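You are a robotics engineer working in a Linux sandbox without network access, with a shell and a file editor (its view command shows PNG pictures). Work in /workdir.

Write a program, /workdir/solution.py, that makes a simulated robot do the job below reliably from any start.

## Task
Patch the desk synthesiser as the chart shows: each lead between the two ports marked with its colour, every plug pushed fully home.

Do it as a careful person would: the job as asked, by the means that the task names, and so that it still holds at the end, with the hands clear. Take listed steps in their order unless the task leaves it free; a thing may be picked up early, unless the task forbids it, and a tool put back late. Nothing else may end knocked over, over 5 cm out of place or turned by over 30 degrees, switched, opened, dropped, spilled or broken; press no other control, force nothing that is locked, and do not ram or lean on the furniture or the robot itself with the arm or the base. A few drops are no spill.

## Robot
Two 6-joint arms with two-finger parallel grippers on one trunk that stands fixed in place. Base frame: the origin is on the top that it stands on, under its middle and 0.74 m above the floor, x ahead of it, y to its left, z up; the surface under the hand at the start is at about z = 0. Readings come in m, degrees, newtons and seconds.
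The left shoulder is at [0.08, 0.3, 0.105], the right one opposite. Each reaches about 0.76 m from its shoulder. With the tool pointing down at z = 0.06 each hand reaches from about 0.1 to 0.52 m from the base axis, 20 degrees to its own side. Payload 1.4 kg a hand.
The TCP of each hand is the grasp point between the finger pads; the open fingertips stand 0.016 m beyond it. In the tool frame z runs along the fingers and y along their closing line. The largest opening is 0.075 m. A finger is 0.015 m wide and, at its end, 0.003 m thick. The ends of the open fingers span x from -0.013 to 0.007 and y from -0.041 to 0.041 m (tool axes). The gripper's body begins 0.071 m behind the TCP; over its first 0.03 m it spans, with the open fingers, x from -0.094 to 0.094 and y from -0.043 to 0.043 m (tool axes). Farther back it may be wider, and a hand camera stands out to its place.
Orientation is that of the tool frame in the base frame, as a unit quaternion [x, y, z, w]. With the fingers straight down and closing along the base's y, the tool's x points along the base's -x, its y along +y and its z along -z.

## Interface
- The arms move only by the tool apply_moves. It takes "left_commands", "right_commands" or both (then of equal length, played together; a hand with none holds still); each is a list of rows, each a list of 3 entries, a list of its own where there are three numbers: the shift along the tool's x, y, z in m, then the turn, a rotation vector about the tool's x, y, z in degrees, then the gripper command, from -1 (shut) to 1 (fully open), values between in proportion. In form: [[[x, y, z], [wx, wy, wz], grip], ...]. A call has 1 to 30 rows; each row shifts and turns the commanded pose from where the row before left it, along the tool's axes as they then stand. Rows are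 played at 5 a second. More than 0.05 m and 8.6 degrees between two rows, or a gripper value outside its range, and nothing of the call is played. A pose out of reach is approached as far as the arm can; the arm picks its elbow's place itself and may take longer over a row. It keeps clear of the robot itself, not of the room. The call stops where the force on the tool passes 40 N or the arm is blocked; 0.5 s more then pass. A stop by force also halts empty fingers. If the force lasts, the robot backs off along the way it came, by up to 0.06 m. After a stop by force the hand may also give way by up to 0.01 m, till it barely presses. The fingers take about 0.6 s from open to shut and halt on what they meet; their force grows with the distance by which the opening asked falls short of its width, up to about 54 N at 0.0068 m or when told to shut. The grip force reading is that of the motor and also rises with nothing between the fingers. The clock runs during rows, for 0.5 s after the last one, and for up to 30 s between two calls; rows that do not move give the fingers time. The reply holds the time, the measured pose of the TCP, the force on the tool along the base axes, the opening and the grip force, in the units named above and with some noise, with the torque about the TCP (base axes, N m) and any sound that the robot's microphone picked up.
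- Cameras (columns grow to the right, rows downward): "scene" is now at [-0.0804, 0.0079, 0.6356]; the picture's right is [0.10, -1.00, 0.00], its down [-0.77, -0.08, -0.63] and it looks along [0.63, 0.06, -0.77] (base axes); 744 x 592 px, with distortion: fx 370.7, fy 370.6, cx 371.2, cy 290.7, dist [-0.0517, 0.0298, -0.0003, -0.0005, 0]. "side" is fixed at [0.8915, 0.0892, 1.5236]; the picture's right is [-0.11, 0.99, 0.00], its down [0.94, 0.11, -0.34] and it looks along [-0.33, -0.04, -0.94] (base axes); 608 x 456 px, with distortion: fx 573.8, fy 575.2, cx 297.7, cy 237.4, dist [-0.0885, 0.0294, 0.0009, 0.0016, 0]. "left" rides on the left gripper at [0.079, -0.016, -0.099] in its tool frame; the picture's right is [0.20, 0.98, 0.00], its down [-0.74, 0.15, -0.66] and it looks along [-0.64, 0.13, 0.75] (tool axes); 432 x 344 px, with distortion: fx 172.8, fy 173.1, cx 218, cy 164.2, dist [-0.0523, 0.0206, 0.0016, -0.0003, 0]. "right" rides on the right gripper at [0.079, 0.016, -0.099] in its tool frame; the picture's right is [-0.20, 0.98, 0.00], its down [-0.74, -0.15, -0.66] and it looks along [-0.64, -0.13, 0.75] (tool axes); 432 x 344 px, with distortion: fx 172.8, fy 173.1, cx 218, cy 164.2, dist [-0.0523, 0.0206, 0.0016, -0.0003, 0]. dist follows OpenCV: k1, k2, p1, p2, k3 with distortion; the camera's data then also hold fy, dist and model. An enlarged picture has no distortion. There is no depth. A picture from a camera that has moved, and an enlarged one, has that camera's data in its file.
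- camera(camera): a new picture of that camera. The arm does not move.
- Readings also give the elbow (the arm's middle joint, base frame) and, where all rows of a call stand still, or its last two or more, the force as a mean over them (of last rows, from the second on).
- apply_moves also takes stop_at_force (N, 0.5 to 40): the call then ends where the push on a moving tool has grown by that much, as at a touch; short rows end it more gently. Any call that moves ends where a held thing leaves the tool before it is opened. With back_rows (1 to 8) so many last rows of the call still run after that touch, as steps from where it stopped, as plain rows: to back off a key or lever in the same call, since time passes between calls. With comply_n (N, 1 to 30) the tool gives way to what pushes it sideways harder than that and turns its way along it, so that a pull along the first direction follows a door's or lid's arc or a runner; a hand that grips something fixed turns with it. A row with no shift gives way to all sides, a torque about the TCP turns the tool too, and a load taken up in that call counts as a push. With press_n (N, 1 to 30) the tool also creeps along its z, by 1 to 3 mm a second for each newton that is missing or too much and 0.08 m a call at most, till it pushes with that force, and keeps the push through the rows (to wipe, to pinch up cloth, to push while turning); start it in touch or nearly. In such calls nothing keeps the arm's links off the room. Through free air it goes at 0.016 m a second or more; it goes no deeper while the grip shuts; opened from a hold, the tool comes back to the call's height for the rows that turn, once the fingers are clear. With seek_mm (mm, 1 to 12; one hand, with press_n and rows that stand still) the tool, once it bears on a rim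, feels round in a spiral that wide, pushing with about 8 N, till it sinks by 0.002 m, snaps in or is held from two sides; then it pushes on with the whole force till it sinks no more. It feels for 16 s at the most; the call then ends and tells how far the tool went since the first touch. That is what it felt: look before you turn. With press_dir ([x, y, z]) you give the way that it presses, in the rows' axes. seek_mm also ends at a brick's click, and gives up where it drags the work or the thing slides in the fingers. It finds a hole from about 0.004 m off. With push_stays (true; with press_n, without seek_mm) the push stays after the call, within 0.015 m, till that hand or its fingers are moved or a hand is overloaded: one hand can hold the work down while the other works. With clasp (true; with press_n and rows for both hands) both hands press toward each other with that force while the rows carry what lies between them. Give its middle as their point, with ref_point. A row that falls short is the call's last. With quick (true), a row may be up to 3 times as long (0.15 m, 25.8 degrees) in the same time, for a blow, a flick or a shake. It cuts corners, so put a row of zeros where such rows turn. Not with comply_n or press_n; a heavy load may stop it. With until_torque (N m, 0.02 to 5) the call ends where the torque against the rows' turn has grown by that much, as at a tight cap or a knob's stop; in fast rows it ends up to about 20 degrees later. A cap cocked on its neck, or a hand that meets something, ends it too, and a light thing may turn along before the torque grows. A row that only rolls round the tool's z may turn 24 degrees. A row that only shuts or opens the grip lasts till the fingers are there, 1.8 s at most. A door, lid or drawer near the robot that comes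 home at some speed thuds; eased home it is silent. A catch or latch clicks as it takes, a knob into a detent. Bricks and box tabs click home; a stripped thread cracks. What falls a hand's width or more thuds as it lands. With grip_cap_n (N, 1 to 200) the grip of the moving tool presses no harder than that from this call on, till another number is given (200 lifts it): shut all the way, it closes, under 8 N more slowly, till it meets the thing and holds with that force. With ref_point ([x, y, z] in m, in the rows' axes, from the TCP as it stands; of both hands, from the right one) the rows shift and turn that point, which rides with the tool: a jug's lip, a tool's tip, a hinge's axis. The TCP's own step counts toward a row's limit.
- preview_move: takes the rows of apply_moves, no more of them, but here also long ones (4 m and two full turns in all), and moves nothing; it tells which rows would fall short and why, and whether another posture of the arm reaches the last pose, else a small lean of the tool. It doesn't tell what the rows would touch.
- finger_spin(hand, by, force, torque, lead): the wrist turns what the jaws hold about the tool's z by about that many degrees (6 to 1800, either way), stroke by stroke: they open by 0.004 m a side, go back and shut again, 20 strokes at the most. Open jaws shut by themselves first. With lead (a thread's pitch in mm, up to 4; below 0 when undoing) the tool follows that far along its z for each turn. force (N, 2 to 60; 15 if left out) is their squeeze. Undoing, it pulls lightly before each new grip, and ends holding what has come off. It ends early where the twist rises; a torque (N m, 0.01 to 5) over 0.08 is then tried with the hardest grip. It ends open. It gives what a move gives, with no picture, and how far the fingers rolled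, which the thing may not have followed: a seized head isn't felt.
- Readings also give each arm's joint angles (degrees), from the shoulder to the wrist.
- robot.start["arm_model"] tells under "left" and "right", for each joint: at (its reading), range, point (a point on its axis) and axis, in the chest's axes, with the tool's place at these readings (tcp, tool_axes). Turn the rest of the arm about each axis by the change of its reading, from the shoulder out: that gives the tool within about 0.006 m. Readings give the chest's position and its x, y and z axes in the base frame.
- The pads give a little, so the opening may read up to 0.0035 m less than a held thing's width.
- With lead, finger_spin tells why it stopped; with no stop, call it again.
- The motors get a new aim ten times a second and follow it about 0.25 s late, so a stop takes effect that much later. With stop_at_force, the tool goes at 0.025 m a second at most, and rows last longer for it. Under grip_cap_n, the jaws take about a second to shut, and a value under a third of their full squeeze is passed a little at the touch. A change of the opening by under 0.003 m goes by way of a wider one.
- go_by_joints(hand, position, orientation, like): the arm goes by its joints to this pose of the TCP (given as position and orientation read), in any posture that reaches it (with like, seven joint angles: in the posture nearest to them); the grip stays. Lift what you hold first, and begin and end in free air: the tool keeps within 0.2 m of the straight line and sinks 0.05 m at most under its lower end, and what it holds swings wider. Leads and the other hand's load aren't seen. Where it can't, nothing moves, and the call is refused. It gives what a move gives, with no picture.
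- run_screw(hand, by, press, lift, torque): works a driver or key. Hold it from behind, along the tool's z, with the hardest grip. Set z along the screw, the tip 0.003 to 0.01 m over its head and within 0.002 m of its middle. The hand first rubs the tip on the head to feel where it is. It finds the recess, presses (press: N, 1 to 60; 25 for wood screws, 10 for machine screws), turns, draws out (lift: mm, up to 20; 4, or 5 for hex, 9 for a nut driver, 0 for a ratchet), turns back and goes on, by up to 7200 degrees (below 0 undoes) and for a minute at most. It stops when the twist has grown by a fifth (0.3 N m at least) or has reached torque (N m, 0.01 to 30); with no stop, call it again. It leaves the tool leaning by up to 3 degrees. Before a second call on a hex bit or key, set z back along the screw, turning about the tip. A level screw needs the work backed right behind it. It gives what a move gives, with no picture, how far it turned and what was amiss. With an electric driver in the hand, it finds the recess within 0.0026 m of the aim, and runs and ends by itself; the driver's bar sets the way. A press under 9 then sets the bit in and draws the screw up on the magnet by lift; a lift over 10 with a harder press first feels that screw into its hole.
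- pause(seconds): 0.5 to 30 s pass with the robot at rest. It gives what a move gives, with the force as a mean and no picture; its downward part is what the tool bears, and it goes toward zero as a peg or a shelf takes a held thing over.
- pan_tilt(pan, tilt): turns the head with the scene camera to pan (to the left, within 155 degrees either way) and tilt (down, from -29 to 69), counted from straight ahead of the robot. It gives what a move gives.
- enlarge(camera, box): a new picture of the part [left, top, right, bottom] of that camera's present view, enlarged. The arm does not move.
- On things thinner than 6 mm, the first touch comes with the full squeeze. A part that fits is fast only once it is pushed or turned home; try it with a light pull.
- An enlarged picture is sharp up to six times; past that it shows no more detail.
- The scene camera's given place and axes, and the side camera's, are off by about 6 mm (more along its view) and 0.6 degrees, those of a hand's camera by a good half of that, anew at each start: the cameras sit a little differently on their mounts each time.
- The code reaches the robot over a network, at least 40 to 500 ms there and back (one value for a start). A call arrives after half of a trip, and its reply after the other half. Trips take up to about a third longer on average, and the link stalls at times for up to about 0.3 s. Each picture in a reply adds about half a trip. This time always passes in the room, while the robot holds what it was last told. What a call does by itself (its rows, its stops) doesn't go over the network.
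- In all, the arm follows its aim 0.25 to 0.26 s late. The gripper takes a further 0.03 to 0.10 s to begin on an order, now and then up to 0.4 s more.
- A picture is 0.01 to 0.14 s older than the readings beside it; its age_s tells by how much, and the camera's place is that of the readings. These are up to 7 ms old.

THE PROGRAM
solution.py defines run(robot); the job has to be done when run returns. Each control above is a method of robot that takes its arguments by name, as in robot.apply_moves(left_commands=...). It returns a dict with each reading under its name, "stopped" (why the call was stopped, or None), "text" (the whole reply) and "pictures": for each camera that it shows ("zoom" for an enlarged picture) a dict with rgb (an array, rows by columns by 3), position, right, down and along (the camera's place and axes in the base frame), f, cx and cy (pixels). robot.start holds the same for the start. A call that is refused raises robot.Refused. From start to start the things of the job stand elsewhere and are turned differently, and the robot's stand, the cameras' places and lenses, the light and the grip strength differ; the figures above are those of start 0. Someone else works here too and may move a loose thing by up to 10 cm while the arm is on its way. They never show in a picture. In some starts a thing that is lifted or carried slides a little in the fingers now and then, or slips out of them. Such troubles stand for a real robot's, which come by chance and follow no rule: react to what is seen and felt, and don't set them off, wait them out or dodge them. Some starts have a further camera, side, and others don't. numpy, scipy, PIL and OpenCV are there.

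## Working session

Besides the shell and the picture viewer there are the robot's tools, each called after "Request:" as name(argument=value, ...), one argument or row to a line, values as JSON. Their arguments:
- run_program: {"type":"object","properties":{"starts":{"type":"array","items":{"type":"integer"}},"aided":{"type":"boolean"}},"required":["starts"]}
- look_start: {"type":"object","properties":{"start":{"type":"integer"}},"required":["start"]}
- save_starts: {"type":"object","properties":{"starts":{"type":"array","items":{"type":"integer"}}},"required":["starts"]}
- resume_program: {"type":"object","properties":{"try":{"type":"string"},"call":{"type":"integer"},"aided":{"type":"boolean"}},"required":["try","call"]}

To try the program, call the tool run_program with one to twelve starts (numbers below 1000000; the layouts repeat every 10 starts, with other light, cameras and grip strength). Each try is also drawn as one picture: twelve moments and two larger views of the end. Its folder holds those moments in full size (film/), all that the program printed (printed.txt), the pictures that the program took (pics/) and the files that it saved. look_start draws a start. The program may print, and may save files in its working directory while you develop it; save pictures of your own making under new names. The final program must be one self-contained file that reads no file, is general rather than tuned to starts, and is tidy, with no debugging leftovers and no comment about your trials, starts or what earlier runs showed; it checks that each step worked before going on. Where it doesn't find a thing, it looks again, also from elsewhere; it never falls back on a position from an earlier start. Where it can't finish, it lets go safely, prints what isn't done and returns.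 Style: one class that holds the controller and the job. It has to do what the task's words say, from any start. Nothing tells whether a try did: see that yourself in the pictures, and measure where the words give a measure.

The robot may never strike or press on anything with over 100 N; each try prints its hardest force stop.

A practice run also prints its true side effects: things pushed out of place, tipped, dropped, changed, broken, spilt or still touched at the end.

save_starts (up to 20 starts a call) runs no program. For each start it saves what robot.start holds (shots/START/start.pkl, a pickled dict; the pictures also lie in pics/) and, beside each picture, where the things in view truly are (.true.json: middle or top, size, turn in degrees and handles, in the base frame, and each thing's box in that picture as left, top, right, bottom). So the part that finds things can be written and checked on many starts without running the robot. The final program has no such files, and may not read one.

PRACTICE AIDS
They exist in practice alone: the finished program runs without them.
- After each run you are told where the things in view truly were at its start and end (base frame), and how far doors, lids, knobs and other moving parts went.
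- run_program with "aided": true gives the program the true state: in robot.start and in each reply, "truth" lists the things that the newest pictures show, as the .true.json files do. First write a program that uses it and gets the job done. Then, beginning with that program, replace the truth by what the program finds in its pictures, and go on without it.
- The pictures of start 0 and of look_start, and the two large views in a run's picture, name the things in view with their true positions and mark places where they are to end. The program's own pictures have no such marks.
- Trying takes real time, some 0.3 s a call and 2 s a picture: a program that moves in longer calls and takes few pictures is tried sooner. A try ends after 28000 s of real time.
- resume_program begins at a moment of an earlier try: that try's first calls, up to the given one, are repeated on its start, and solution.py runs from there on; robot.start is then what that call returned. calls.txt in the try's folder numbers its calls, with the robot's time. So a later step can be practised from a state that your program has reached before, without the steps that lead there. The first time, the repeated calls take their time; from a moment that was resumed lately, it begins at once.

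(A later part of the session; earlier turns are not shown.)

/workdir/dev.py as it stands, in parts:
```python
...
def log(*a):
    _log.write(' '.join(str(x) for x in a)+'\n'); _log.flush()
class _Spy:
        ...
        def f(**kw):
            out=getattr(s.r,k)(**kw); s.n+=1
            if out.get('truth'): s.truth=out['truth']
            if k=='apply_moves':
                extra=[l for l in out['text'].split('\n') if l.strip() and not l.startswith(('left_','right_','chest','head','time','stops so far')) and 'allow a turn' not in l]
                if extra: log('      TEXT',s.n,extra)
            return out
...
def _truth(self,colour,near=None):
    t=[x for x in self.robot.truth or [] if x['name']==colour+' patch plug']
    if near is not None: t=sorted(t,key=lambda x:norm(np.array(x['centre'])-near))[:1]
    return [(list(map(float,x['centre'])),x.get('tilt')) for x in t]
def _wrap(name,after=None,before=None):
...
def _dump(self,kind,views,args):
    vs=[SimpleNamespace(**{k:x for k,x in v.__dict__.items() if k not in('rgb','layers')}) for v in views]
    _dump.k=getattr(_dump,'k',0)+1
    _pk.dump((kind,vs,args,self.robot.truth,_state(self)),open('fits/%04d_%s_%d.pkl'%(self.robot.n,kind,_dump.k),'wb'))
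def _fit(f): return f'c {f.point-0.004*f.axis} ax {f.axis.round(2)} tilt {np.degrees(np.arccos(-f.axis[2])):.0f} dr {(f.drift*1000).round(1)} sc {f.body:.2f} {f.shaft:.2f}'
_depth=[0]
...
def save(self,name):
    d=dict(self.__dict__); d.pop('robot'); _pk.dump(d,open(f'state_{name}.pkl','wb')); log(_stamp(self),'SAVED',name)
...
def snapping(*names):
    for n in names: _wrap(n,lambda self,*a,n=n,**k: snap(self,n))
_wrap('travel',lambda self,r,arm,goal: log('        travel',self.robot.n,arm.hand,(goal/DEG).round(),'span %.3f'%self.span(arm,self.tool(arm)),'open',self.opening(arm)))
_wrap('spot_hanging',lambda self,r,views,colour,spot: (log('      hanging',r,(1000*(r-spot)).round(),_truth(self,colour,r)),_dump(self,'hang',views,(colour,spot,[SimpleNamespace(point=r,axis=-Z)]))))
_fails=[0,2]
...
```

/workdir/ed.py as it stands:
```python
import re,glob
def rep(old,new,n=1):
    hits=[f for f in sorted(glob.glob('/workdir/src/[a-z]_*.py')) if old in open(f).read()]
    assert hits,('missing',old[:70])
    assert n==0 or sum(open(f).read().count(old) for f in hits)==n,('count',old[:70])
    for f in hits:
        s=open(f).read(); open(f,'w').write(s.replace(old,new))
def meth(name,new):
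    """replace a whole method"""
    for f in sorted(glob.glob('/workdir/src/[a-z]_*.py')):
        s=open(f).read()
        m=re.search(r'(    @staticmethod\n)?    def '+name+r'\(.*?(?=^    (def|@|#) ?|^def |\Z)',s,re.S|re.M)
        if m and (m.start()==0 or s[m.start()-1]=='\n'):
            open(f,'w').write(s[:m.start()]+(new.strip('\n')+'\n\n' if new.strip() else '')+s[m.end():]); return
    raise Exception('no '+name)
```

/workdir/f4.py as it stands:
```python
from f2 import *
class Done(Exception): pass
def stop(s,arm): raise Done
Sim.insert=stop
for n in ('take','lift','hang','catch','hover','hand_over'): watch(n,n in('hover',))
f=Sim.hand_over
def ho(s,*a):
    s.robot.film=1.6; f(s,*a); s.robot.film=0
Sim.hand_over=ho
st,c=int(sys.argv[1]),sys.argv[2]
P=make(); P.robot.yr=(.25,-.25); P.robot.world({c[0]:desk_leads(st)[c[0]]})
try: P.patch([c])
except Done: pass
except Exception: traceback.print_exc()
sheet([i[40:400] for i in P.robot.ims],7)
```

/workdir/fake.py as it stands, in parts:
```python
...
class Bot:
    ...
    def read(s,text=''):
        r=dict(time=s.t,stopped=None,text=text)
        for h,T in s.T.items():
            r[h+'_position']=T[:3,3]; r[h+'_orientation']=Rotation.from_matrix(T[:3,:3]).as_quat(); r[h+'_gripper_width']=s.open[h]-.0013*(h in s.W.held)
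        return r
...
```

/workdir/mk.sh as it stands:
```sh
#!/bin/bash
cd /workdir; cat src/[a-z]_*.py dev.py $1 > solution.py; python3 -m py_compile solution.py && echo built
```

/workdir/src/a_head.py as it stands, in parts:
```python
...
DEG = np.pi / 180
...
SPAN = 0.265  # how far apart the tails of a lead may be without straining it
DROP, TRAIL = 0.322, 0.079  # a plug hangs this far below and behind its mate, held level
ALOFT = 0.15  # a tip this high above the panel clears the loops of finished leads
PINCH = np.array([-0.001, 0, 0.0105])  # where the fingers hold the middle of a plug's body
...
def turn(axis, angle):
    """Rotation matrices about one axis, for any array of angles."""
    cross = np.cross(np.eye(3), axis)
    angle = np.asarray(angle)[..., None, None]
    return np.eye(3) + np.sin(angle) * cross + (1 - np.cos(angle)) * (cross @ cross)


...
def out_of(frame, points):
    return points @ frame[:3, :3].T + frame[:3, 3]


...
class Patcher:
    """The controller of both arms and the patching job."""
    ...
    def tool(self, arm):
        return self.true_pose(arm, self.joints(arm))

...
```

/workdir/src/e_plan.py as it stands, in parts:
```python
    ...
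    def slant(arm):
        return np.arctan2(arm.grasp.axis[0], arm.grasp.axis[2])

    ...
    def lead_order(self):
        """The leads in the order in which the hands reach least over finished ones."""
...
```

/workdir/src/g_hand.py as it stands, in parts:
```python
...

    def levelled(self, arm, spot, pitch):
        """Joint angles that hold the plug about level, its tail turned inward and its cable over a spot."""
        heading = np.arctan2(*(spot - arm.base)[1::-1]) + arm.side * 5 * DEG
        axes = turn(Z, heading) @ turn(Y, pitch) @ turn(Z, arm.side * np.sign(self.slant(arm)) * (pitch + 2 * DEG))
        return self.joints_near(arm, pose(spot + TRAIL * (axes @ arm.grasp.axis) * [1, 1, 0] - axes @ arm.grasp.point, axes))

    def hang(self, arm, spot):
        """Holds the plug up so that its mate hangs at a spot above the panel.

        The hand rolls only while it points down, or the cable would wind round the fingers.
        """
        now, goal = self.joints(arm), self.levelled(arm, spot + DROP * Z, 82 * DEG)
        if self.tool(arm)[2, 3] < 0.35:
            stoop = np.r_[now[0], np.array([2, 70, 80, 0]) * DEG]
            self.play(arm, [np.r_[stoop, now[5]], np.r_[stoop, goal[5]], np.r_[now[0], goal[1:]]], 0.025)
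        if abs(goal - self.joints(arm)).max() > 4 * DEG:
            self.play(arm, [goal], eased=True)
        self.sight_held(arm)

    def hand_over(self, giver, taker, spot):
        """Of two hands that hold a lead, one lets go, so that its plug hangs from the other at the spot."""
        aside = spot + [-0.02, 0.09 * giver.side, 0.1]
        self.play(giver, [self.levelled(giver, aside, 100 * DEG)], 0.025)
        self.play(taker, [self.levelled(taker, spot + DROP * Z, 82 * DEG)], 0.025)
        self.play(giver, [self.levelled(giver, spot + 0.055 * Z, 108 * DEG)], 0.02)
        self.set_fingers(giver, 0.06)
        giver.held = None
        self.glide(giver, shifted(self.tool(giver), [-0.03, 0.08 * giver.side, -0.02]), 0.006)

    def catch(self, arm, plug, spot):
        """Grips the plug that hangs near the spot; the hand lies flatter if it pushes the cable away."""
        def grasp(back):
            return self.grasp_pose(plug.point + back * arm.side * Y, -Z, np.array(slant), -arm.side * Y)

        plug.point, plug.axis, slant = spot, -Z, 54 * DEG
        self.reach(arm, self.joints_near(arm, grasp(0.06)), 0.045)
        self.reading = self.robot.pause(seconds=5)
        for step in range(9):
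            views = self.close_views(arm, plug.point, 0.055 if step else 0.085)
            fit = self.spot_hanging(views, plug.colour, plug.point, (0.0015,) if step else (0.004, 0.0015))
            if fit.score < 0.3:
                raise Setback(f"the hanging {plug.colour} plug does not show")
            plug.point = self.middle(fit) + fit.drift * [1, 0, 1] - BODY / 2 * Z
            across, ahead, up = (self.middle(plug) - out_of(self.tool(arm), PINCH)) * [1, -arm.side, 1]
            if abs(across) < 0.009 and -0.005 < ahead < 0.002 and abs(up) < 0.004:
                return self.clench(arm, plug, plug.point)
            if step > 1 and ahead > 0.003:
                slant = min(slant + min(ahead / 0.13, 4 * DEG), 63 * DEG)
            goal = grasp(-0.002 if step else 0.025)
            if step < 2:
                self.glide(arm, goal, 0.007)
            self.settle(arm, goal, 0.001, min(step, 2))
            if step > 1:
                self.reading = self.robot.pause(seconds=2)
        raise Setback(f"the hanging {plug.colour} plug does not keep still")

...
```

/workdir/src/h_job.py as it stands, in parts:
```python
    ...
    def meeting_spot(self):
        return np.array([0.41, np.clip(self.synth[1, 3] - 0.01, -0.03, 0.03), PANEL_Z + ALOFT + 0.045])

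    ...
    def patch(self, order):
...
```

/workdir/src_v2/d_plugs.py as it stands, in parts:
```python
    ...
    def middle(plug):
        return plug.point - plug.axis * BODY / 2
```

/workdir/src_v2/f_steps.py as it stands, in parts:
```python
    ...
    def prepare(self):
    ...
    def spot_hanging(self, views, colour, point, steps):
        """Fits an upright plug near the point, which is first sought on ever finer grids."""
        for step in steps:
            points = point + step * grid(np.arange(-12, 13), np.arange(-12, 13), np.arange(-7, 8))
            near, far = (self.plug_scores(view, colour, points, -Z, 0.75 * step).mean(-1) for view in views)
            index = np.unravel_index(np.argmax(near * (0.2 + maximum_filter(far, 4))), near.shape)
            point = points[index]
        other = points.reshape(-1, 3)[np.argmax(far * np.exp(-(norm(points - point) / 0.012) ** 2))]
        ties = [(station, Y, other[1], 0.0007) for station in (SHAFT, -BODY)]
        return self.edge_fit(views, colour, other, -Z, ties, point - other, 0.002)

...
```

View /workdir/tmp/o.png

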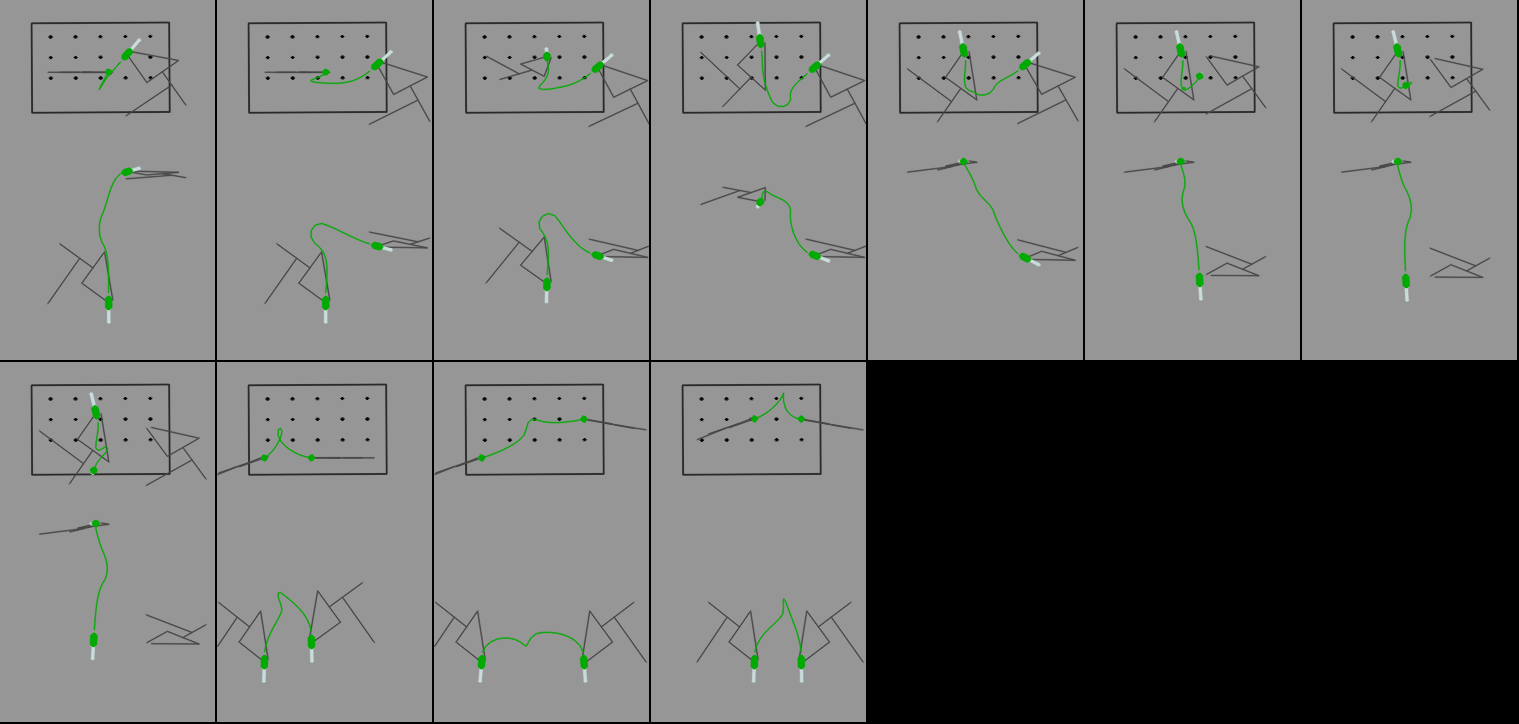

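```bash
cd /workdir && cat > p1.py <<'EOF'
from ed import *
rep("def levelled(self, arm, spot, pitch):","def levelled(self, arm, spot, pitch=82 * DEG, droop=10 * DEG):")
rep("turn(Z, arm.side * np.sign(self.slant(arm)) * (pitch + 2 * DEG))","turn(Z, arm.side * (np.sign(self.slant(arm)) * 90 * DEG + droop))")
rep("spot + DROP * Z, 82 * DEG)","spot + DROP * Z)",2)
rep("aside, 100 * DEG)","aside, 100 * DEG, -20 * DEG)")
rep("0.055 * Z, 108 * DEG)","0.045 * Z, 108 * DEG, -20 * DEG)")
rep("DROP, TRAIL = 0.322, 0.079","DROP, TRAIL = 0.338, 0.07")
rep("np.array([0.41, np.clip","np.array([0.4, np.clip")
rep("np.arange(-7, 8))","np.arange(-9, 10))")
rep("(0.004, 0.0015))","(0.0045, 0.0015))")
EOF
python3 p1.py; cat > x1.py <<'EOF'
def run(robot):
  try:
    _fails[1]=3
    P=Patcher(_Spy(robot)); P.prepare(); save(P,'prep')
    log('synth',P.synth[:3,3],P.synth[1,0]/DEG)
    snapping('catch','hand_over','line_up','enter','leave')
    P.patch(P.lead_order()[:2])
  except Exception: log(_tb.format_exc())
EOF
./mk.sh x1.py; python3 f4.py 0 green | cut -c1-120
```

```text
built
  take    r  t10 slant -75 [-18  27  82  57   1  -2] limit 11.8 gap 0.2 hands 495.6 brush -0.0 pull -0.0
  lift    r  t12 slant -75 [-18  24  74  67   1  -2] limit 20.0 gap 18.2 hands 563.4 brush -0.0 pull -0.0
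  hang    r  t26 slant -75 [26  9 31 41 11 82] limit 7.0 gap 70.2 hands 290.8 brush -0.0 pull -0.2
    hanging [-7. 10. -7.] [-0.01  0.03 -1.  ]
    hanging [28. -9. -1.] [ 0.08 -0.01 -1.  ]
    hanging [-12.  -3.  -1.] [ 0.   -0.02 -1.  ]
    hanging [-3.  2.  1.] [ 0.03 -0.   -1.  ]
  catch   l  t48 slant 54 [-27  23  41  83 -46  49] limit -0.0 gap -3.2 hands 155.8 brush -0.0 pull -0.2
  hand_over r  t62 None [ 13 -22 112  21  23 102] limit -0.0 gap 76.1 hands 87.3 brush -0.0 pull -0.2
  hang    l  t62 slant 54 [-43   8  38  36   7 101] 
    hanging [  1. -33.  -3.] [ 0.01 -0.04 -1.  ]
    hanging [-2.  3. -0.] [ 0.   -0.03 -1.  ]
    hanging [-3.  3. -0.] [-0.01 -0.02 -1.  ]
  catch   r  t80 slant 54 [ 26  20  44  85  47 -51] limit -0.0 gap -2.6 hands 123.0 brush -0.0 pull -0.2
  hover   l  t84 slant 54 [-17   9  61  79 -47  49] limit 7.6 gap 156.5 hands 56.7 brush -0.0 pull -0.1
  hover   r  t86 slant 55 [ 12  21  46  84  49 -54] limit 2.1 gap 180.3 hands 109.4 brush -0.0 pull -0.0
  hover   l  t87 slant 54 [-27  22  48  67 -35  28] limit 10.9 gap 159.1 hands 88.3 brush -0.0 pull -0.0
```

Request:
run_program(
  starts=[2,4,5,6,7,8,9,11],
  aided=true,
)

```text
start 2: the program ran to its end; ended at 198 s after 68 calls; force stops 0; side effects: dm lead blue b is still touched; dm lead blue is still touched; picture: runs/026_start2/film.png
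truly, at the start (base frame, m): green synthesiser lead middle [0.222, -0.467, 0.003]; green patch plug middle [0.334, -0.466, 0.007], turned 54.0 degrees; green patch plug middle [0.324, -0.513, 0.007], turned -78.0 degrees; red synthesiser lead middle [0.518, -0.301, 0.012]; red patch plug middle [0.494, -0.192, 0.016], turned 155.0 degrees; red patch plug middle [0.542, -0.192, 0.016], turned 25.0 degrees; yellow synthesiser lead middle [0.398, -0.301, 0.012]; yellow patch plug middle [0.374, -0.192, 0.016], turned 148.0 degrees; yellow patch plug middle [0.422, -0.192, 0.016], turned 32.0 degrees; blue synthesiser lead middle [0.518, 0.341, 0.012]; blue patch plug middle [0.542, 0.232, 0.016], turned -24.0 degrees; blue patch plug middle [0.494, 0.232, 0.016], turned -149.0 degrees; white synthesiser lead middle [0.29, 0.57, 0.003]; white patch plug middle [0.401, 0.562, 0.007], turned 50.0 degrees; white patch plug middle [0.388, 0.516, 0.007], turned -82.0 degrees; orange synthesiser lead middle [0.398, 0.341, 0.012]
truly, at the end (base frame, m): green synthesiser lead middle [0.222, -0.467, 0.003]; green patch plug middle [0.334, -0.466, 0.007], turned 54.0 degrees; green patch plug middle [0.324, -0.513, 0.007], turned -78.0 degrees; red synthesiser lead middle [0.518, -0.301, 0.012]; red patch plug middle [0.494, -0.192, 0.016], turned 155.0 degrees; red patch plug middle [0.542, -0.192, 0.016], turned 25.0 degrees; yellow synthesiser lead middle [0.398, -0.301, 0.012]; yellow patch plug middle [0.374, -0.192, 0.016], turned 148.0 degrees; yellow patch plug middle [0.422, -0.192, 0.016], turned 32.0 degrees; blue synthesiser lead middle [0.412, -0.026, 0.437]; blue patch plug middle [0.416, -0.017, 0.251], turned -29.0 degrees; blue patch plug middle [0.469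, 0.016, 0.578], turned -74.0 degrees; white synthesiser lead middle [0.29, 0.57, 0.003]; white patch plug middle [0.401, 0.562, 0.007], turned 50.0 degrees; white patch plug middle [0.388, 0.516, 0.007], turned -82.0 degrees; orange synthesiser lead middle [0.398, 0.341, 0.012]

start 4: the program ran to its end; ended at 211 s after 67 calls; force stops 0; side effects: dm lead blue b is still touched; dm lead blue is still touched; picture: runs/026_start4/film.png
truly, at the start (base frame, m): green synthesiser lead middle [0.163, -0.514, 0.003]; green patch plug middle [0.258, -0.456, 0.007], turned 86.0 degrees; green patch plug middle [0.274, -0.501, 0.007], turned -46.0 degrees; red synthesiser lead middle [0.518, -0.301, 0.012]; red patch plug middle [0.494, -0.192, 0.016], turned 155.0 degrees; red patch plug middle [0.542, -0.192, 0.016], turned 25.0 degrees; yellow synthesiser lead middle [0.398, -0.301, 0.012]; yellow patch plug middle [0.374, -0.192, 0.016], turned 148.0 degrees; yellow patch plug middle [0.422, -0.192, 0.016], turned 32.0 degrees; blue synthesiser lead middle [0.518, 0.341, 0.012]; blue patch plug middle [0.542, 0.232, 0.016], turned -24.0 degrees; blue patch plug middle [0.494, 0.232, 0.016], turned -149.0 degrees; white synthesiser lead middle [0.291, 0.515, 0.003]; white patch plug middle [0.402, 0.505, 0.007], turned 49.0 degrees; white patch plug middle [0.388, 0.459, 0.007], turned -84.0 degrees; orange synthesiser lead middle [0.398, 0.341, 0.012]
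truly, at the end (base frame, m): green synthesiser lead middle [0.163, -0.514, 0.003]; green patch plug middle [0.258, -0.456, 0.007], turned 86.0 degrees; green patch plug middle [0.274, -0.501, 0.007], turned -46.0 degrees; red synthesiser lead middle [0.518, -0.301, 0.012]; red patch plug middle [0.494, -0.192, 0.016], turned 155.0 degrees; red patch plug middle [0.542, -0.192, 0.016], turned 25.0 degrees; yellow synthesiser lead middle [0.398, -0.301, 0.012]; yellow patch plug middle [0.374, -0.192, 0.016], turned 148.0 degrees; yellow patch plug middle [0.422, -0.192, 0.016], turned 32.0 degrees; blue synthesiser lead middle [0.399, -0.02, 0.444]; blue patch plug middle [0.404, -0.019, 0.259], turned -31.0 degrees; blue patch plug middle [0.454, 0.031, 0.585], turned -70.0 degrees; white synthesiser lead middle [0.291, 0.515, 0.003]; white patch plug middle [0.402, 0.505, 0.007], turned 49.0 degrees; white patch plug middle [0.388, 0.459, 0.007], turned -84.0 degrees; orange synthesiser lead middle [0.398, 0.341, 0.012]

start 5: the program ran to its end; ended at 204 s after 70 calls; force stops 0; side effects: dm lead blue a is still touched; dm lead blue is still touched; picture: runs/026_start5/film.png
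truly, at the start (base frame, m): green synthesiser lead middle [0.14, -0.508, 0.003]; green patch plug middle [0.247, -0.541, 0.007], turned 37.0 degrees; green patch plug middle [0.223, -0.583, 0.007], turned -95.0 degrees; red synthesiser lead middle [0.518, -0.401, 0.012]; red patch plug middle [0.494, -0.292, 0.016], turned 155.0 degrees; red patch plug middle [0.542, -0.292, 0.016], turned 25.0 degrees; yellow synthesiser lead middle [0.398, -0.401, 0.012]; yellow patch plug middle [0.374, -0.292, 0.016], turned 148.0 degrees; yellow patch plug middle [0.422, -0.292, 0.016], turned 32.0 degrees; blue synthesiser lead middle [0.518, 0.241, 0.012]; blue patch plug middle [0.542, 0.132, 0.016], turned -24.0 degrees; blue patch plug middle [0.494, 0.132, 0.016], turned -149.0 degrees; white synthesiser lead middle [0.306, 0.388, 0.003]; white patch plug middle [0.416, 0.404, 0.007], turned 63.0 degrees; white patch plug middle [0.413, 0.356, 0.007], turned -70.0 degrees; orange synthesiser lead middle [0.398, 0.241, 0.012]
truly, at the end (base frame, m): green synthesiser lead middle [0.14, -0.508, 0.003]; green patch plug middle [0.247, -0.541, 0.007], turned 37.0 degrees; green patch plug middle [0.223, -0.583, 0.007], turned -95.0 degrees; red synthesiser lead middle [0.518, -0.401, 0.012]; red patch plug middle [0.494, -0.292, 0.016], turned 155.0 degrees; red patch plug middle [0.542, -0.292, 0.016], turned 25.0 degrees; yellow synthesiser lead middle [0.398, -0.401, 0.012]; yellow patch plug middle [0.374, -0.292, 0.016], turned 148.0 degrees; yellow patch plug middle [0.422, -0.292, 0.016], turned 32.0 degrees; blue synthesiser lead middle [0.395, -0.042, 0.43]; blue patch plug middle [0.453, -0.015, 0.576], turned -79.0 degrees; blue patch plug middle [0.385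, -0.061, 0.244], turned -18.0 degrees; white synthesiser lead middle [0.306, 0.388, 0.003]; white patch plug middle [0.416, 0.404, 0.007], turned 63.0 degrees; white patch plug middle [0.413, 0.356, 0.007], turned -70.0 degrees; orange synthesiser lead middle [0.398, 0.241, 0.012]

start 6: the program ran to its end; ended at 192 s after 67 calls; force stops 0; side effects: dm lead blue b is still touched; dm lead blue is still touched; picture: runs/026_start6/film.png
truly, at the start (base frame, m): green synthesiser lead middle [0.288, -0.491, 0.003]; green patch plug middle [0.377, -0.423, 0.007], turned 91.0 degrees; green patch plug middle [0.397, -0.467, 0.007], turned -41.0 degrees; red synthesiser lead middle [0.518, -0.301, 0.012]; red patch plug middle [0.494, -0.192, 0.016], turned 155.0 degrees; red patch plug middle [0.542, -0.192, 0.016], turned 25.0 degrees; yellow synthesiser lead middle [0.398, -0.301, 0.012]; yellow patch plug middle [0.374, -0.192, 0.016], turned 148.0 degrees; yellow patch plug middle [0.422, -0.192, 0.016], turned 32.0 degrees; blue synthesiser lead middle [0.518, 0.341, 0.012]; blue patch plug middle [0.542, 0.232, 0.016], turned -24.0 degrees; blue patch plug middle [0.494, 0.232, 0.016], turned -149.0 degrees; white synthesiser lead middle [0.167, 0.545, 0.003]; white patch plug middle [0.276, 0.523, 0.007], turned 43.0 degrees; white patch plug middle [0.257, 0.479, 0.007], turned -90.0 degrees; orange synthesiser lead middle [0.398, 0.341, 0.012]
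truly, at the end (base frame, m): green synthesiser lead middle [0.288, -0.491, 0.003]; green patch plug middle [0.377, -0.423, 0.007], turned 91.0 degrees; green patch plug middle [0.397, -0.467, 0.007], turned -41.0 degrees; red synthesiser lead middle [0.518, -0.301, 0.012]; red patch plug middle [0.494, -0.192, 0.016], turned 155.0 degrees; red patch plug middle [0.542, -0.192, 0.016], turned 25.0 degrees; yellow synthesiser lead middle [0.398, -0.301, 0.012]; yellow patch plug middle [0.374, -0.192, 0.016], turned 148.0 degrees; yellow patch plug middle [0.422, -0.192, 0.016], turned 32.0 degrees; blue synthesiser lead middle [0.405, -0.018, 0.444]; blue patch plug middle [0.413, -0.02, 0.258], turned -31.0 degrees; blue patch plug middle [0.458, 0.03, 0.585], turned -74.0 degrees; white synthesiser lead middle [0.167, 0.545, 0.003]; white patch plug middle [0.276, 0.523, 0.007], turned 43.0 degrees; white patch plug middle [0.257, 0.479, 0.007], turned -90.0 degrees; orange synthesiser lead middle [0.398, 0.341, 0.012]

start 7: the program ran to its end; ended at 192 s after 65 calls; force stops 0; side effects: dm lead blue b is still touched; dm lead blue is still touched; picture: runs/026_start7/film.png
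truly, at the start (base frame, m): green synthesiser lead middle [0.321, -0.559, 0.003]; green patch plug middle [0.393, -0.474, 0.007], turned 123.0 degrees; green patch plug middle [0.422, -0.512, 0.007], turned 122.0 degrees; red synthesiser lead middle [0.518, -0.301, 0.012]; red patch plug middle [0.494, -0.192, 0.016], turned 155.0 degrees; red patch plug middle [0.542, -0.192, 0.016], turned 25.0 degrees; yellow synthesiser lead middle [0.398, -0.301, 0.012]; yellow patch plug middle [0.374, -0.192, 0.016], turned 148.0 degrees; yellow patch plug middle [0.422, -0.192, 0.016], turned 32.0 degrees; blue synthesiser lead middle [0.518, 0.341, 0.012]; blue patch plug middle [0.542, 0.232, 0.016], turned -24.0 degrees; blue patch plug middle [0.494, 0.232, 0.016], turned -149.0 degrees; white synthesiser lead middle [0.33, 0.541, 0.003]; white patch plug middle [0.442, 0.538, 0.007], turned 53.0 degrees; white patch plug middle [0.431, 0.491, 0.007], turned -79.0 degrees; orange synthesiser lead middle [0.398, 0.341, 0.012]
truly, at the end (base frame, m): green synthesiser lead middle [0.321, -0.559, 0.003]; green patch plug middle [0.393, -0.474, 0.007], turned 123.0 degrees; green patch plug middle [0.422, -0.512, 0.007], turned 122.0 degrees; red synthesiser lead middle [0.518, -0.301, 0.012]; red patch plug middle [0.494, -0.192, 0.016], turned 154.0 degrees; red patch plug middle [0.542, -0.192, 0.016], turned 25.0 degrees; yellow synthesiser lead middle [0.398, -0.301, 0.012]; yellow patch plug middle [0.374, -0.192, 0.016], turned 147.0 degrees; yellow patch plug middle [0.422, -0.192, 0.016], turned 31.0 degrees; blue synthesiser lead middle [0.403, -0.014, 0.446]; blue patch plug middle [0.399, -0.005, 0.261], turned -29.0 degrees; blue patch plug middle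 [0.463, 0.031, 0.586], turned -72.0 degrees; white synthesiser lead middle [0.33, 0.541, 0.003]; white patch plug middle [0.442, 0.538, 0.007], turned 53.0 degrees; white patch plug middle [0.431, 0.491, 0.007], turned -79.0 degrees; orange synthesiser lead middle [0.398, 0.341, 0.012]

start 8: the program ran to its end; ended at 202 s after 67 calls; force stops 0; side effects: dm lead blue b is still touched; dm lead blue is still touched; picture: runs/026_start8/film.png
truly, at the start (base frame, m): green synthesiser lead middle [0.251, -0.436, 0.003]; green patch plug middle [0.363, -0.441, 0.007], turned 51.0 degrees; green patch plug middle [0.35, -0.488, 0.007], turned -81.0 degrees; red synthesiser lead middle [0.518, -0.301, 0.012]; red patch plug middle [0.494, -0.192, 0.016], turned 155.0 degrees; red patch plug middle [0.542, -0.192, 0.016], turned 25.0 degrees; yellow synthesiser lead middle [0.398, -0.301, 0.012]; yellow patch plug middle [0.374, -0.192, 0.016], turned 148.0 degrees; yellow patch plug middle [0.422, -0.192, 0.016], turned 32.0 degrees; blue synthesiser lead middle [0.518, 0.341, 0.012]; blue patch plug middle [0.542, 0.232, 0.016], turned -24.0 degrees; blue patch plug middle [0.494, 0.232, 0.016], turned -149.0 degrees; white synthesiser lead middle [0.307, 0.547, 0.003]; white patch plug middle [0.418, 0.537, 0.007], turned 49.0 degrees; white patch plug middle [0.403, 0.491, 0.007], turned -83.0 degrees; orange synthesiser lead middle [0.398, 0.341, 0.012]
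truly, at the end (base frame, m): green synthesiser lead middle [0.251, -0.436, 0.003]; green patch plug middle [0.363, -0.441, 0.007], turned 51.0 degrees; green patch plug middle [0.35, -0.488, 0.007], turned -81.0 degrees; red synthesiser lead middle [0.518, -0.301, 0.012]; red patch plug middle [0.494, -0.192, 0.016], turned 155.0 degrees; red patch plug middle [0.542, -0.192, 0.016], turned 25.0 degrees; yellow synthesiser lead middle [0.398, -0.301, 0.012]; yellow patch plug middle [0.374, -0.192, 0.016], turned 149.0 degrees; yellow patch plug middle [0.422, -0.192, 0.016], turned 31.0 degrees; blue synthesiser lead middle [0.402, -0.025, 0.441]; blue patch plug middle [0.409, -0.029, 0.255], turned -37.0 degrees; blue patch plug middle [0.458, 0.025, 0.582], turned -73.0 degrees; white synthesiser lead middle [0.307, 0.547, 0.003]; white patch plug middle [0.418, 0.537, 0.007], turned 49.0 degrees; white patch plug middle [0.403, 0.491, 0.007], turned -83.0 degrees; orange synthesiser lead middle [0.398, 0.341, 0.012]

start 9: the program ran to its end; ended at 212 s after 69 calls; force stops 0; side effects: dm lead blue b is still touched; dm lead blue is still touched; picture: runs/026_start9/film.png
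truly, at the start (base frame, m): green synthesiser lead middle [0.348, -0.496, 0.003]; green patch plug middle [0.443, -0.437, 0.007], turned 86.0 degrees; green patch plug middle [0.459, -0.482, 0.007], turned -46.0 degrees; red synthesiser lead middle [0.518, -0.301, 0.012]; red patch plug middle [0.494, -0.192, 0.016], turned 155.0 degrees; red patch plug middle [0.542, -0.192, 0.016], turned 25.0 degrees; yellow synthesiser lead middle [0.398, -0.301, 0.012]; yellow patch plug middle [0.374, -0.192, 0.016], turned 148.0 degrees; yellow patch plug middle [0.422, -0.192, 0.016], turned 32.0 degrees; blue synthesiser lead middle [0.518, 0.341, 0.012]; blue patch plug middle [0.542, 0.232, 0.016], turned -24.0 degrees; blue patch plug middle [0.494, 0.232, 0.016], turned -149.0 degrees; white synthesiser lead middle [0.142, 0.507, 0.003]; white patch plug middle [0.253, 0.497, 0.007], turned 49.0 degrees; white patch plug middle [0.239, 0.452, 0.007], turned -83.0 degrees; orange synthesiser lead middle [0.398, 0.341, 0.012]
truly, at the end (base frame, m): green synthesiser lead middle [0.348, -0.496, 0.003]; green patch plug middle [0.443, -0.437, 0.007], turned 86.0 degrees; green patch plug middle [0.459, -0.482, 0.007], turned -46.0 degrees; red synthesiser lead middle [0.518, -0.301, 0.012]; red patch plug middle [0.494, -0.192, 0.016], turned 155.0 degrees; red patch plug middle [0.542, -0.192, 0.016], turned 25.0 degrees; yellow synthesiser lead middle [0.398, -0.301, 0.012]; yellow patch plug middle [0.374, -0.192, 0.016], turned 148.0 degrees; yellow patch plug middle [0.422, -0.192, 0.016], turned 32.0 degrees; blue synthesiser lead middle [0.394, -0.017, 0.441]; blue patch plug middle [0.4, -0.013, 0.256], turned -37.0 degrees; blue patch plug middle [0.451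, 0.026, 0.584], turned -75.0 degrees; white synthesiser lead middle [0.142, 0.507, 0.003]; white patch plug middle [0.253, 0.497, 0.007], turned 49.0 degrees; white patch plug middle [0.239, 0.452, 0.007], turned -83.0 degrees; orange synthesiser lead middle [0.398, 0.341, 0.012]

start 11: the program ran to its end; ended at 200 s after 69 calls; force stops 0; side effects: dm lead blue a is still touched; picture: runs/026_start11/film.png
truly, at the start (base frame, m): green synthesiser lead middle [0.344, -0.442, 0.003]; green patch plug middle [0.454, -0.455, 0.007], turned 47.0 degrees; green patch plug middle [0.439, -0.501, 0.007], turned -85.0 degrees; red synthesiser lead middle [0.522, -0.288, 0.012]; red patch plug middle [0.498, -0.179, 0.016], turned 155.0 degrees; red patch plug middle [0.546, -0.179, 0.016], turned 25.0 degrees; yellow synthesiser lead middle [0.402, -0.288, 0.012]; yellow patch plug middle [0.378, -0.178, 0.016], turned 148.0 degrees; yellow patch plug middle [0.426, -0.178, 0.016], turned 32.0 degrees; blue synthesiser lead middle [0.523, 0.355, 0.012]; blue patch plug middle [0.547, 0.245, 0.016], turned -25.0 degrees; blue patch plug middle [0.499, 0.245, 0.016], turned -149.0 degrees; white synthesiser lead middle [0.342, 0.575, 0.003]; white patch plug middle [0.449, 0.543, 0.007], turned 38.0 degrees; white patch plug middle [0.426, 0.501, 0.007], turned -95.0 degrees; orange synthesiser lead middle [0.403, 0.355, 0.012]
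truly, at the end (base frame, m): green synthesiser lead middle [0.344, -0.442, 0.003]; green patch plug middle [0.454, -0.455, 0.007], turned 47.0 degrees; green patch plug middle [0.439, -0.501, 0.007], turned -85.0 degrees; red synthesiser lead middle [0.522, -0.288, 0.012]; red patch plug middle [0.498, -0.179, 0.016], turned 155.0 degrees; red patch plug middle [0.546, -0.179, 0.016], turned 25.0 degrees; yellow synthesiser lead middle [0.402, -0.288, 0.012]; yellow patch plug middle [0.378, -0.178, 0.016], turned 148.0 degrees; yellow patch plug middle [0.426, -0.178, 0.016], turned 32.0 degrees; blue synthesiser lead middle [0.411, 0.008, 0.431]; blue patch plug middle [0.462, 0.038, 0.579], turned -71.0 degrees; blue patch plug middle [0.409, -0.009, 0.245], turned -10.0 degrees; white synthesiser lead middle [0.342, 0.575, 0.003]; white patch plug middle [0.449, 0.543, 0.007], turned 38.0 degrees; white patch plug middle [0.426, 0.501, 0.007], turned -95.0 degrees; orange synthesiser lead middle [0.403, 0.355, 0.012]
```

```bash
cd /workdir; tail -n 16 runs/026_start2/log.txt | cut -c1-170; for s in 2 4 5 6 7 8 9 11; do grep -E "SAVED prep|catch" runs/026_start$s/log.txt | head -2| cut -c1-30 | tr '\n' ' '; tail -1 runs/026_start$s/log.txt | cut -c1-60; done
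```

```text
    self.share(holding[0])
    ~~~~~~~~~~^^^^^^^^^^^^
  File "solution.py", line 1374, in share
    self.catch(self.other(arm), arm.held.mate, self.meeting_spot())
    ~~~~~~~~~~^^^^^^^^^^^^^^^^^^^^^^^^^^^^^^^^^^^^^^^^^^^^^^^^^^^^^
  File "solution.py", line 1475, in g
    r=f(self,*a,**k)
  File "solution.py", line 1475, in g
    r=f(self,*a,**k)
  File "solution.py", line 1196, in catch
    fit = self.spot_hanging(views, plug.colour, plug.point, (0.0015,) if step else (0.0045, 0.0015))
  File "solution.py", line 1476, in g
    if after: after(self,r,*a,**k)
              ~~~~~^^^^^^^^^^^^^^^
TypeError: <lambda>() takes 5 positional arguments but 6 were given

[#43 t151 r159] SAVED prep [#64 t186 r211] catch right bl 
[#41 t154 r147] SAVED prep [#63 t197 r207] catch right bl 
[#45 t153 r153] SAVED prep [#66 t191 r212] catch right bl 
[#42 t146 r140] SAVED prep [#63 t179 r191] catch right bl 
[#41 t146 r147] SAVED prep [#61 t180 r197] catch right bl 
[#42 t152 r152] SAVED prep [#63 t189 r209] catch right bl 
[#44 t159 r145] SAVED prep [#65 t198 r201] catch right bl 
[#44 t154 r157] SAVED prep [#65 t188 r210] catch right bl 
```

```bash
cd /workdir && python3 - <<'EOF'
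import re
s=open('dev.py').read()
a=s.index("_wrap('spot_hanging'"); b=s.index("\n",a)
s=s[:a]+'''def _hung(self,f,views,colour,spot,steps):
    _depth[0]=0; arm=self.arms[views[0].camera]
    log('      hanging',[v.n for v in views],_fit(f),_truth(self,colour,f.point),'off',(1000*(self.middle(f)+f.drift*[1,0,1]-out_of(self.tool(arm),PINCH))*[1,-arm.side,1]).round()); _dump(self,'hang',views,(colour,spot,[f]))
_wrap('spot_hanging',_hung,lambda *a: _depth.__setitem__(0,1))'''+s[b:]
open('dev.py','w').write(s)
EOF
./mk.sh x1.py
```

```text
built
```

Request:
run_program(
  starts=[2,4,5,7,9,11],
  aided=true,
)

```text
start 2: the program ran to its end; ended at 680 s after 475 calls; force stops 0; side effects: none; picture: runs/027_start2/film.png
truly, at the start (base frame, m): green synthesiser lead middle [0.222, -0.467, 0.003]; green patch plug middle [0.334, -0.466, 0.007], turned 54.0 degrees; green patch plug middle [0.324, -0.513, 0.007], turned -78.0 degrees; red synthesiser lead middle [0.518, -0.301, 0.012]; red patch plug middle [0.494, -0.192, 0.016], turned 155.0 degrees; red patch plug middle [0.542, -0.192, 0.016], turned 25.0 degrees; yellow synthesiser lead middle [0.398, -0.301, 0.012]; yellow patch plug middle [0.374, -0.192, 0.016], turned 148.0 degrees; yellow patch plug middle [0.422, -0.192, 0.016], turned 32.0 degrees; blue synthesiser lead middle [0.518, 0.341, 0.012]; blue patch plug middle [0.542, 0.232, 0.016], turned -24.0 degrees; blue patch plug middle [0.494, 0.232, 0.016], turned -149.0 degrees; white synthesiser lead middle [0.29, 0.57, 0.003]; white patch plug middle [0.401, 0.562, 0.007], turned 50.0 degrees; white patch plug middle [0.388, 0.516, 0.007], turned -82.0 degrees; orange synthesiser lead middle [0.398, 0.341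, 0.012]
truly, at the end (base frame, m): green synthesiser lead middle [0.222, -0.467, 0.003]; green patch plug middle [0.334, -0.466, 0.007], turned 54.0 degrees; green patch plug middle [0.324, -0.513, 0.007], turned -78.0 degrees; red synthesiser lead middle [0.518, -0.301, 0.012]; red patch plug middle [0.494, -0.192, 0.016], turned 155.0 degrees; red patch plug middle [0.542, -0.192, 0.016], turned 25.0 degrees; yellow synthesiser lead middle [0.398, -0.301, 0.012]; yellow patch plug middle [0.374, -0.192, 0.016], turned 148.0 degrees; yellow patch plug middle [0.422, -0.192, 0.016], turned 32.0 degrees; blue synthesiser lead middle [0.501, 0.1, 0.078]; blue patch plug middle [0.451, 0.078, 0.059], turned -30.0 degrees; blue patch plug middle [0.451, 0.136, 0.059], turned -68.0 degrees; white synthesiser lead middle [0.426, 0.123, 0.087]; white patch plug middle [0.499, 0.136, 0.059], turned -77.0 degrees; white patch plug middle [0.425, 0.022, 0.062], turned -18.0 degrees; orange synthesiser lead middle [0.398, 0.341, 0.012]

start 4: the program ran to its end; ended at 397 s after 205 calls; force stops 0; side effects: dm synth is still touched; dm lead blue a is still touched; dm chart is still touched; picture: runs/027_start4/film.png
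truly, at the start (base frame, m): green synthesiser lead middle [0.163, -0.514, 0.003]; green patch plug middle [0.258, -0.456, 0.007], turned 86.0 degrees; green patch plug middle [0.274, -0.501, 0.007], turned -46.0 degrees; red synthesiser lead middle [0.518, -0.301, 0.012]; red patch plug middle [0.494, -0.192, 0.016], turned 155.0 degrees; red patch plug middle [0.542, -0.192, 0.016], turned 25.0 degrees; yellow synthesiser lead middle [0.398, -0.301, 0.012]; yellow patch plug middle [0.374, -0.192, 0.016], turned 148.0 degrees; yellow patch plug middle [0.422, -0.192, 0.016], turned 32.0 degrees; blue synthesiser lead middle [0.518, 0.341, 0.012]; blue patch plug middle [0.542, 0.232, 0.016], turned -24.0 degrees; blue patch plug middle [0.494, 0.232, 0.016], turned -149.0 degrees; white synthesiser lead middle [0.291, 0.515, 0.003]; white patch plug middle [0.402, 0.505, 0.007], turned 49.0 degrees; white patch plug middle [0.388, 0.459, 0.007], turned -84.0 degrees; orange synthesiser lead middle [0.398, 0.341, 0.012]
truly, at the end (base frame, m): green synthesiser lead middle [0.163, -0.514, 0.003]; green patch plug middle [0.258, -0.456, 0.007], turned 86.0 degrees; green patch plug middle [0.274, -0.501, 0.007], turned -46.0 degrees; red synthesiser lead middle [0.518, -0.301, 0.012]; red patch plug middle [0.494, -0.192, 0.016], turned 16.0 degrees; red patch plug middle [0.542, -0.192, 0.016], turned 25.0 degrees; yellow synthesiser lead middle [0.398, -0.301, 0.012]; yellow patch plug middle [0.374, -0.192, 0.016], turned 9.0 degrees; yellow patch plug middle [0.422, -0.192, 0.016], turned 12.0 degrees; blue synthesiser lead middle [0.505, 0.087, 0.166]; blue patch plug middle [0.457, 0.093, 0.14], turned -107.0 degrees; blue patch plug middle [0.493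, 0.138, 0.059], turned -70.0 degrees; white synthesiser lead middle [0.291, 0.515, 0.003]; white patch plug middle [0.402, 0.505, 0.007], turned 49.0 degrees; white patch plug middle [0.388, 0.459, 0.007], turned -84.0 degrees; orange synthesiser lead middle [0.398, 0.341, 0.012]

start 5: the program ran to its end; ended at 441 s after 259 calls; force stops 1, the hardest at 40 N; side effects: dm lead blue b is still touched; dm lead blue is still touched; picture: runs/027_start5/film.png
truly, at the start (base frame, m): green synthesiser lead middle [0.14, -0.508, 0.003]; green patch plug middle [0.247, -0.541, 0.007], turned 37.0 degrees; green patch plug middle [0.223, -0.583, 0.007], turned -95.0 degrees; red synthesiser lead middle [0.518, -0.401, 0.012]; red patch plug middle [0.494, -0.292, 0.016], turned 155.0 degrees; red patch plug middle [0.542, -0.292, 0.016], turned 25.0 degrees; yellow synthesiser lead middle [0.398, -0.401, 0.012]; yellow patch plug middle [0.374, -0.292, 0.016], turned 148.0 degrees; yellow patch plug middle [0.422, -0.292, 0.016], turned 32.0 degrees; blue synthesiser lead middle [0.518, 0.241, 0.012]; blue patch plug middle [0.542, 0.132, 0.016], turned -24.0 degrees; blue patch plug middle [0.494, 0.132, 0.016], turned -149.0 degrees; white synthesiser lead middle [0.306, 0.388, 0.003]; white patch plug middle [0.416, 0.404, 0.007], turned 63.0 degrees; white patch plug middle [0.413, 0.356, 0.007], turned -70.0 degrees; orange synthesiser lead middle [0.398, 0.241, 0.012]
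truly, at the end (base frame, m): green synthesiser lead middle [0.14, -0.508, 0.003]; green patch plug middle [0.247, -0.541, 0.007], turned 37.0 degrees; green patch plug middle [0.223, -0.583, 0.007], turned -95.0 degrees; red synthesiser lead middle [0.518, -0.401, 0.012]; red patch plug middle [0.494, -0.292, 0.016], turned 16.0 degrees; red patch plug middle [0.542, -0.292, 0.016], turned 26.0 degrees; yellow synthesiser lead middle [0.398, -0.401, 0.012]; yellow patch plug middle [0.374, -0.292, 0.016], turned 13.0 degrees; yellow patch plug middle [0.422, -0.292, 0.016], turned 21.0 degrees; blue synthesiser lead middle [0.567, 0.017, 0.171]; blue patch plug middle [0.502, 0.043, 0.059], turned -95.0 degrees; blue patch plug middle [0.632, 0.042, 0.193], turned -6.0 degrees; white synthesiser lead middle [0.306, 0.388, 0.003]; white patch plug middle [0.416, 0.404, 0.007], turned 63.0 degrees; white patch plug middle [0.413, 0.356, 0.007], turned -70.0 degrees; orange synthesiser lead middle [0.398, 0.243, 0.012]

start 7: the program ran to its end; ended at 734 s after 519 calls; force stops 0; side effects: none; picture: runs/027_start7/film.png
truly, at the start (base frame, m): green synthesiser lead middle [0.321, -0.559, 0.003]; green patch plug middle [0.393, -0.474, 0.007], turned 123.0 degrees; green patch plug middle [0.422, -0.512, 0.007], turned 122.0 degrees; red synthesiser lead middle [0.518, -0.301, 0.012]; red patch plug middle [0.494, -0.192, 0.016], turned 155.0 degrees; red patch plug middle [0.542, -0.192, 0.016], turned 25.0 degrees; yellow synthesiser lead middle [0.398, -0.301, 0.012]; yellow patch plug middle [0.374, -0.192, 0.016], turned 148.0 degrees; yellow patch plug middle [0.422, -0.192, 0.016], turned 32.0 degrees; blue synthesiser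 lead middle [0.518, 0.341, 0.012]; blue patch plug middle [0.542, 0.232, 0.016], turned -24.0 degrees; blue patch plug middle [0.494, 0.232, 0.016], turned -149.0 degrees; white synthesiser lead middle [0.33, 0.541, 0.003]; white patch plug middle [0.442, 0.538, 0.007], turned 53.0 degrees; white patch plug middle [0.431, 0.491, 0.007], turned -79.0 degrees; orange synthesiser lead middle [0.398, 0.341, 0.012]
truly, at the end (base frame, m): green synthesiser lead middle [0.321, -0.559, 0.003]; green patch plug middle [0.393, -0.474, 0.007], turned 123.0 degrees; green patch plug middle [0.422, -0.512, 0.007], turned 122.0 degrees; red synthesiser lead middle [0.518, -0.301, 0.012]; red patch plug middle [0.494, -0.192, 0.016], turned 17.0 degrees; red patch plug middle [0.542, -0.192, 0.016], turned 8.0 degrees; yellow synthesiser lead middle [0.398, -0.301, 0.012]; yellow patch plug middle [0.374, -0.192, 0.016], turned 15.0 degrees; yellow patch plug middle [0.422, -0.192, 0.016], turned 9.0 degrees; blue synthesiser lead middle [0.42, 0.125, 0.15]; blue patch plug middle [0.451, 0.078, 0.059], turned 52.0 degrees; blue patch plug middle [0.451, 0.136, 0.059], turned -68.0 degrees; white synthesiser lead middle [0.485, 0.064, 0.16]; white patch plug middle [0.452, 0.02, 0.059], turned -107.0 degrees; white patch plug middle [0.499, 0.136, 0.059], turned 88.0 degrees; orange synthesiser lead middle [0.398, 0.341, 0.012]

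start 9: the program ran to its end; ended at 577 s after 323 calls; force stops 0; side effects: dm lead white a is still touched; dm lead white is still touched; picture: runs/027_start9/film.png
truly, at the start (base frame, m): green synthesiser lead middle [0.348, -0.496, 0.003]; green patch plug middle [0.443, -0.437, 0.007], turned 86.0 degrees; green patch plug middle [0.459, -0.482, 0.007], turned -46.0 degrees; red synthesiser lead middle [0.518, -0.301, 0.012]; red patch plug middle [0.494, -0.192, 0.016], turned 155.0 degrees; red patch plug middle [0.542, -0.192, 0.016], turned 25.0 degrees; yellow synthesiser lead middle [0.398, -0.301, 0.012]; yellow patch plug middle [0.374, -0.192, 0.016], turned 148.0 degrees; yellow patch plug middle [0.422, -0.192, 0.016], turned 32.0 degrees; blue synthesiser lead middle [0.518, 0.341, 0.012]; blue patch plug middle [0.542, 0.232, 0.016], turned -24.0 degrees; blue patch plug middle [0.494, 0.232, 0.016], turned -149.0 degrees; white synthesiser lead middle [0.142, 0.507, 0.003]; white patch plug middle [0.253, 0.497, 0.007], turned 49.0 degrees; white patch plug middle [0.239, 0.452, 0.007], turned -83.0 degrees; orange synthesiser lead middle [0.398, 0.341, 0.012]
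truly, at the end (base frame, m): green synthesiser lead middle [0.348, -0.496, 0.003]; green patch plug middle [0.443, -0.437, 0.007], turned 86.0 degrees; green patch plug middle [0.459, -0.482, 0.007], turned -46.0 degrees; red synthesiser lead middle [0.518, -0.301, 0.012]; red patch plug middle [0.494, -0.192, 0.016], turned 154.0 degrees; red patch plug middle [0.542, -0.192, 0.016], turned 25.0 degrees; yellow synthesiser lead middle [0.398, -0.301, 0.012]; yellow patch plug middle [0.374, -0.192, 0.016], turned 147.0 degrees; yellow patch plug middle [0.422, -0.192, 0.016], turned 30.0 degrees; blue synthesiser lead middle [0.501, 0.1, 0.079]; blue patch plug middle [0.451, 0.078, 0.059], turned -37.0 degrees; blue patch plug middle [0.451, 0.136, 0.059], turned -66.0 degrees; white synthesiser lead middle [0.399, 0.002, 0.436]; white patch plug middle [0.453, 0.025, 0.584], turned -75.0 degrees; white patch plug middle [0.398, -0.009, 0.249], turned -3.0 degrees; orange synthesiser lead middle [0.398, 0.341, 0.012]

start 11: the program ran to its end; ended at 592 s after 383 calls; force stops 0; side effects: none; picture: runs/027_start11/film.png
truly, at the start (base frame, m): green synthesiser lead middle [0.344, -0.442, 0.003]; green patch plug middle [0.454, -0.455, 0.007], turned 47.0 degrees; green patch plug middle [0.439, -0.501, 0.007], turned -85.0 degrees; red synthesiser lead middle [0.522, -0.288, 0.012]; red patch plug middle [0.498, -0.179, 0.016], turned 155.0 degrees; red patch plug middle [0.546, -0.179, 0.016], turned 25.0 degrees; yellow synthesiser lead middle [0.402, -0.288, 0.012]; yellow patch plug middle [0.378, -0.178, 0.016], turned 148.0 degrees; yellow patch plug middle [0.426, -0.178, 0.016], turned 32.0 degrees; blue synthesiser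 lead middle [0.523, 0.355, 0.012]; blue patch plug middle [0.547, 0.245, 0.016], turned -25.0 degrees; blue patch plug middle [0.499, 0.245, 0.016], turned -149.0 degrees; white synthesiser lead middle [0.342, 0.575, 0.003]; white patch plug middle [0.449, 0.543, 0.007], turned 38.0 degrees; white patch plug middle [0.426, 0.501, 0.007], turned -95.0 degrees; orange synthesiser lead middle [0.403, 0.355, 0.012]
truly, at the end (base frame, m): green synthesiser lead middle [0.344, -0.442, 0.003]; green patch plug middle [0.454, -0.455, 0.007], turned 47.0 degrees; green patch plug middle [0.439, -0.501, 0.007], turned -85.0 degrees; red synthesiser lead middle [0.522, -0.288, 0.012]; red patch plug middle [0.498, -0.179, 0.016], turned 155.0 degrees; red patch plug middle [0.546, -0.179, 0.016], turned 25.0 degrees; yellow synthesiser lead middle [0.402, -0.288, 0.012]; yellow patch plug middle [0.378, -0.178, 0.016], turned 148.0 degrees; yellow patch plug middle [0.426, -0.178, 0.016], turned 32.0 degrees; blue synthesiser lead middle [0.413, 0.124, 0.089]; blue patch plug middle [0.456, 0.15, 0.059], turned -67.0 degrees; blue patch plug middle [0.456, 0.092, 0.059], turned -4.0 degrees; white synthesiser lead middle [0.502, 0.059, 0.077]; white patch plug middle [0.456, 0.076, 0.062], turned -39.0 degrees; white patch plug middle [0.504, 0.149, 0.059], turned -85.0 degrees; orange synthesiser lead middle [0.403, 0.355, 0.012]
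```

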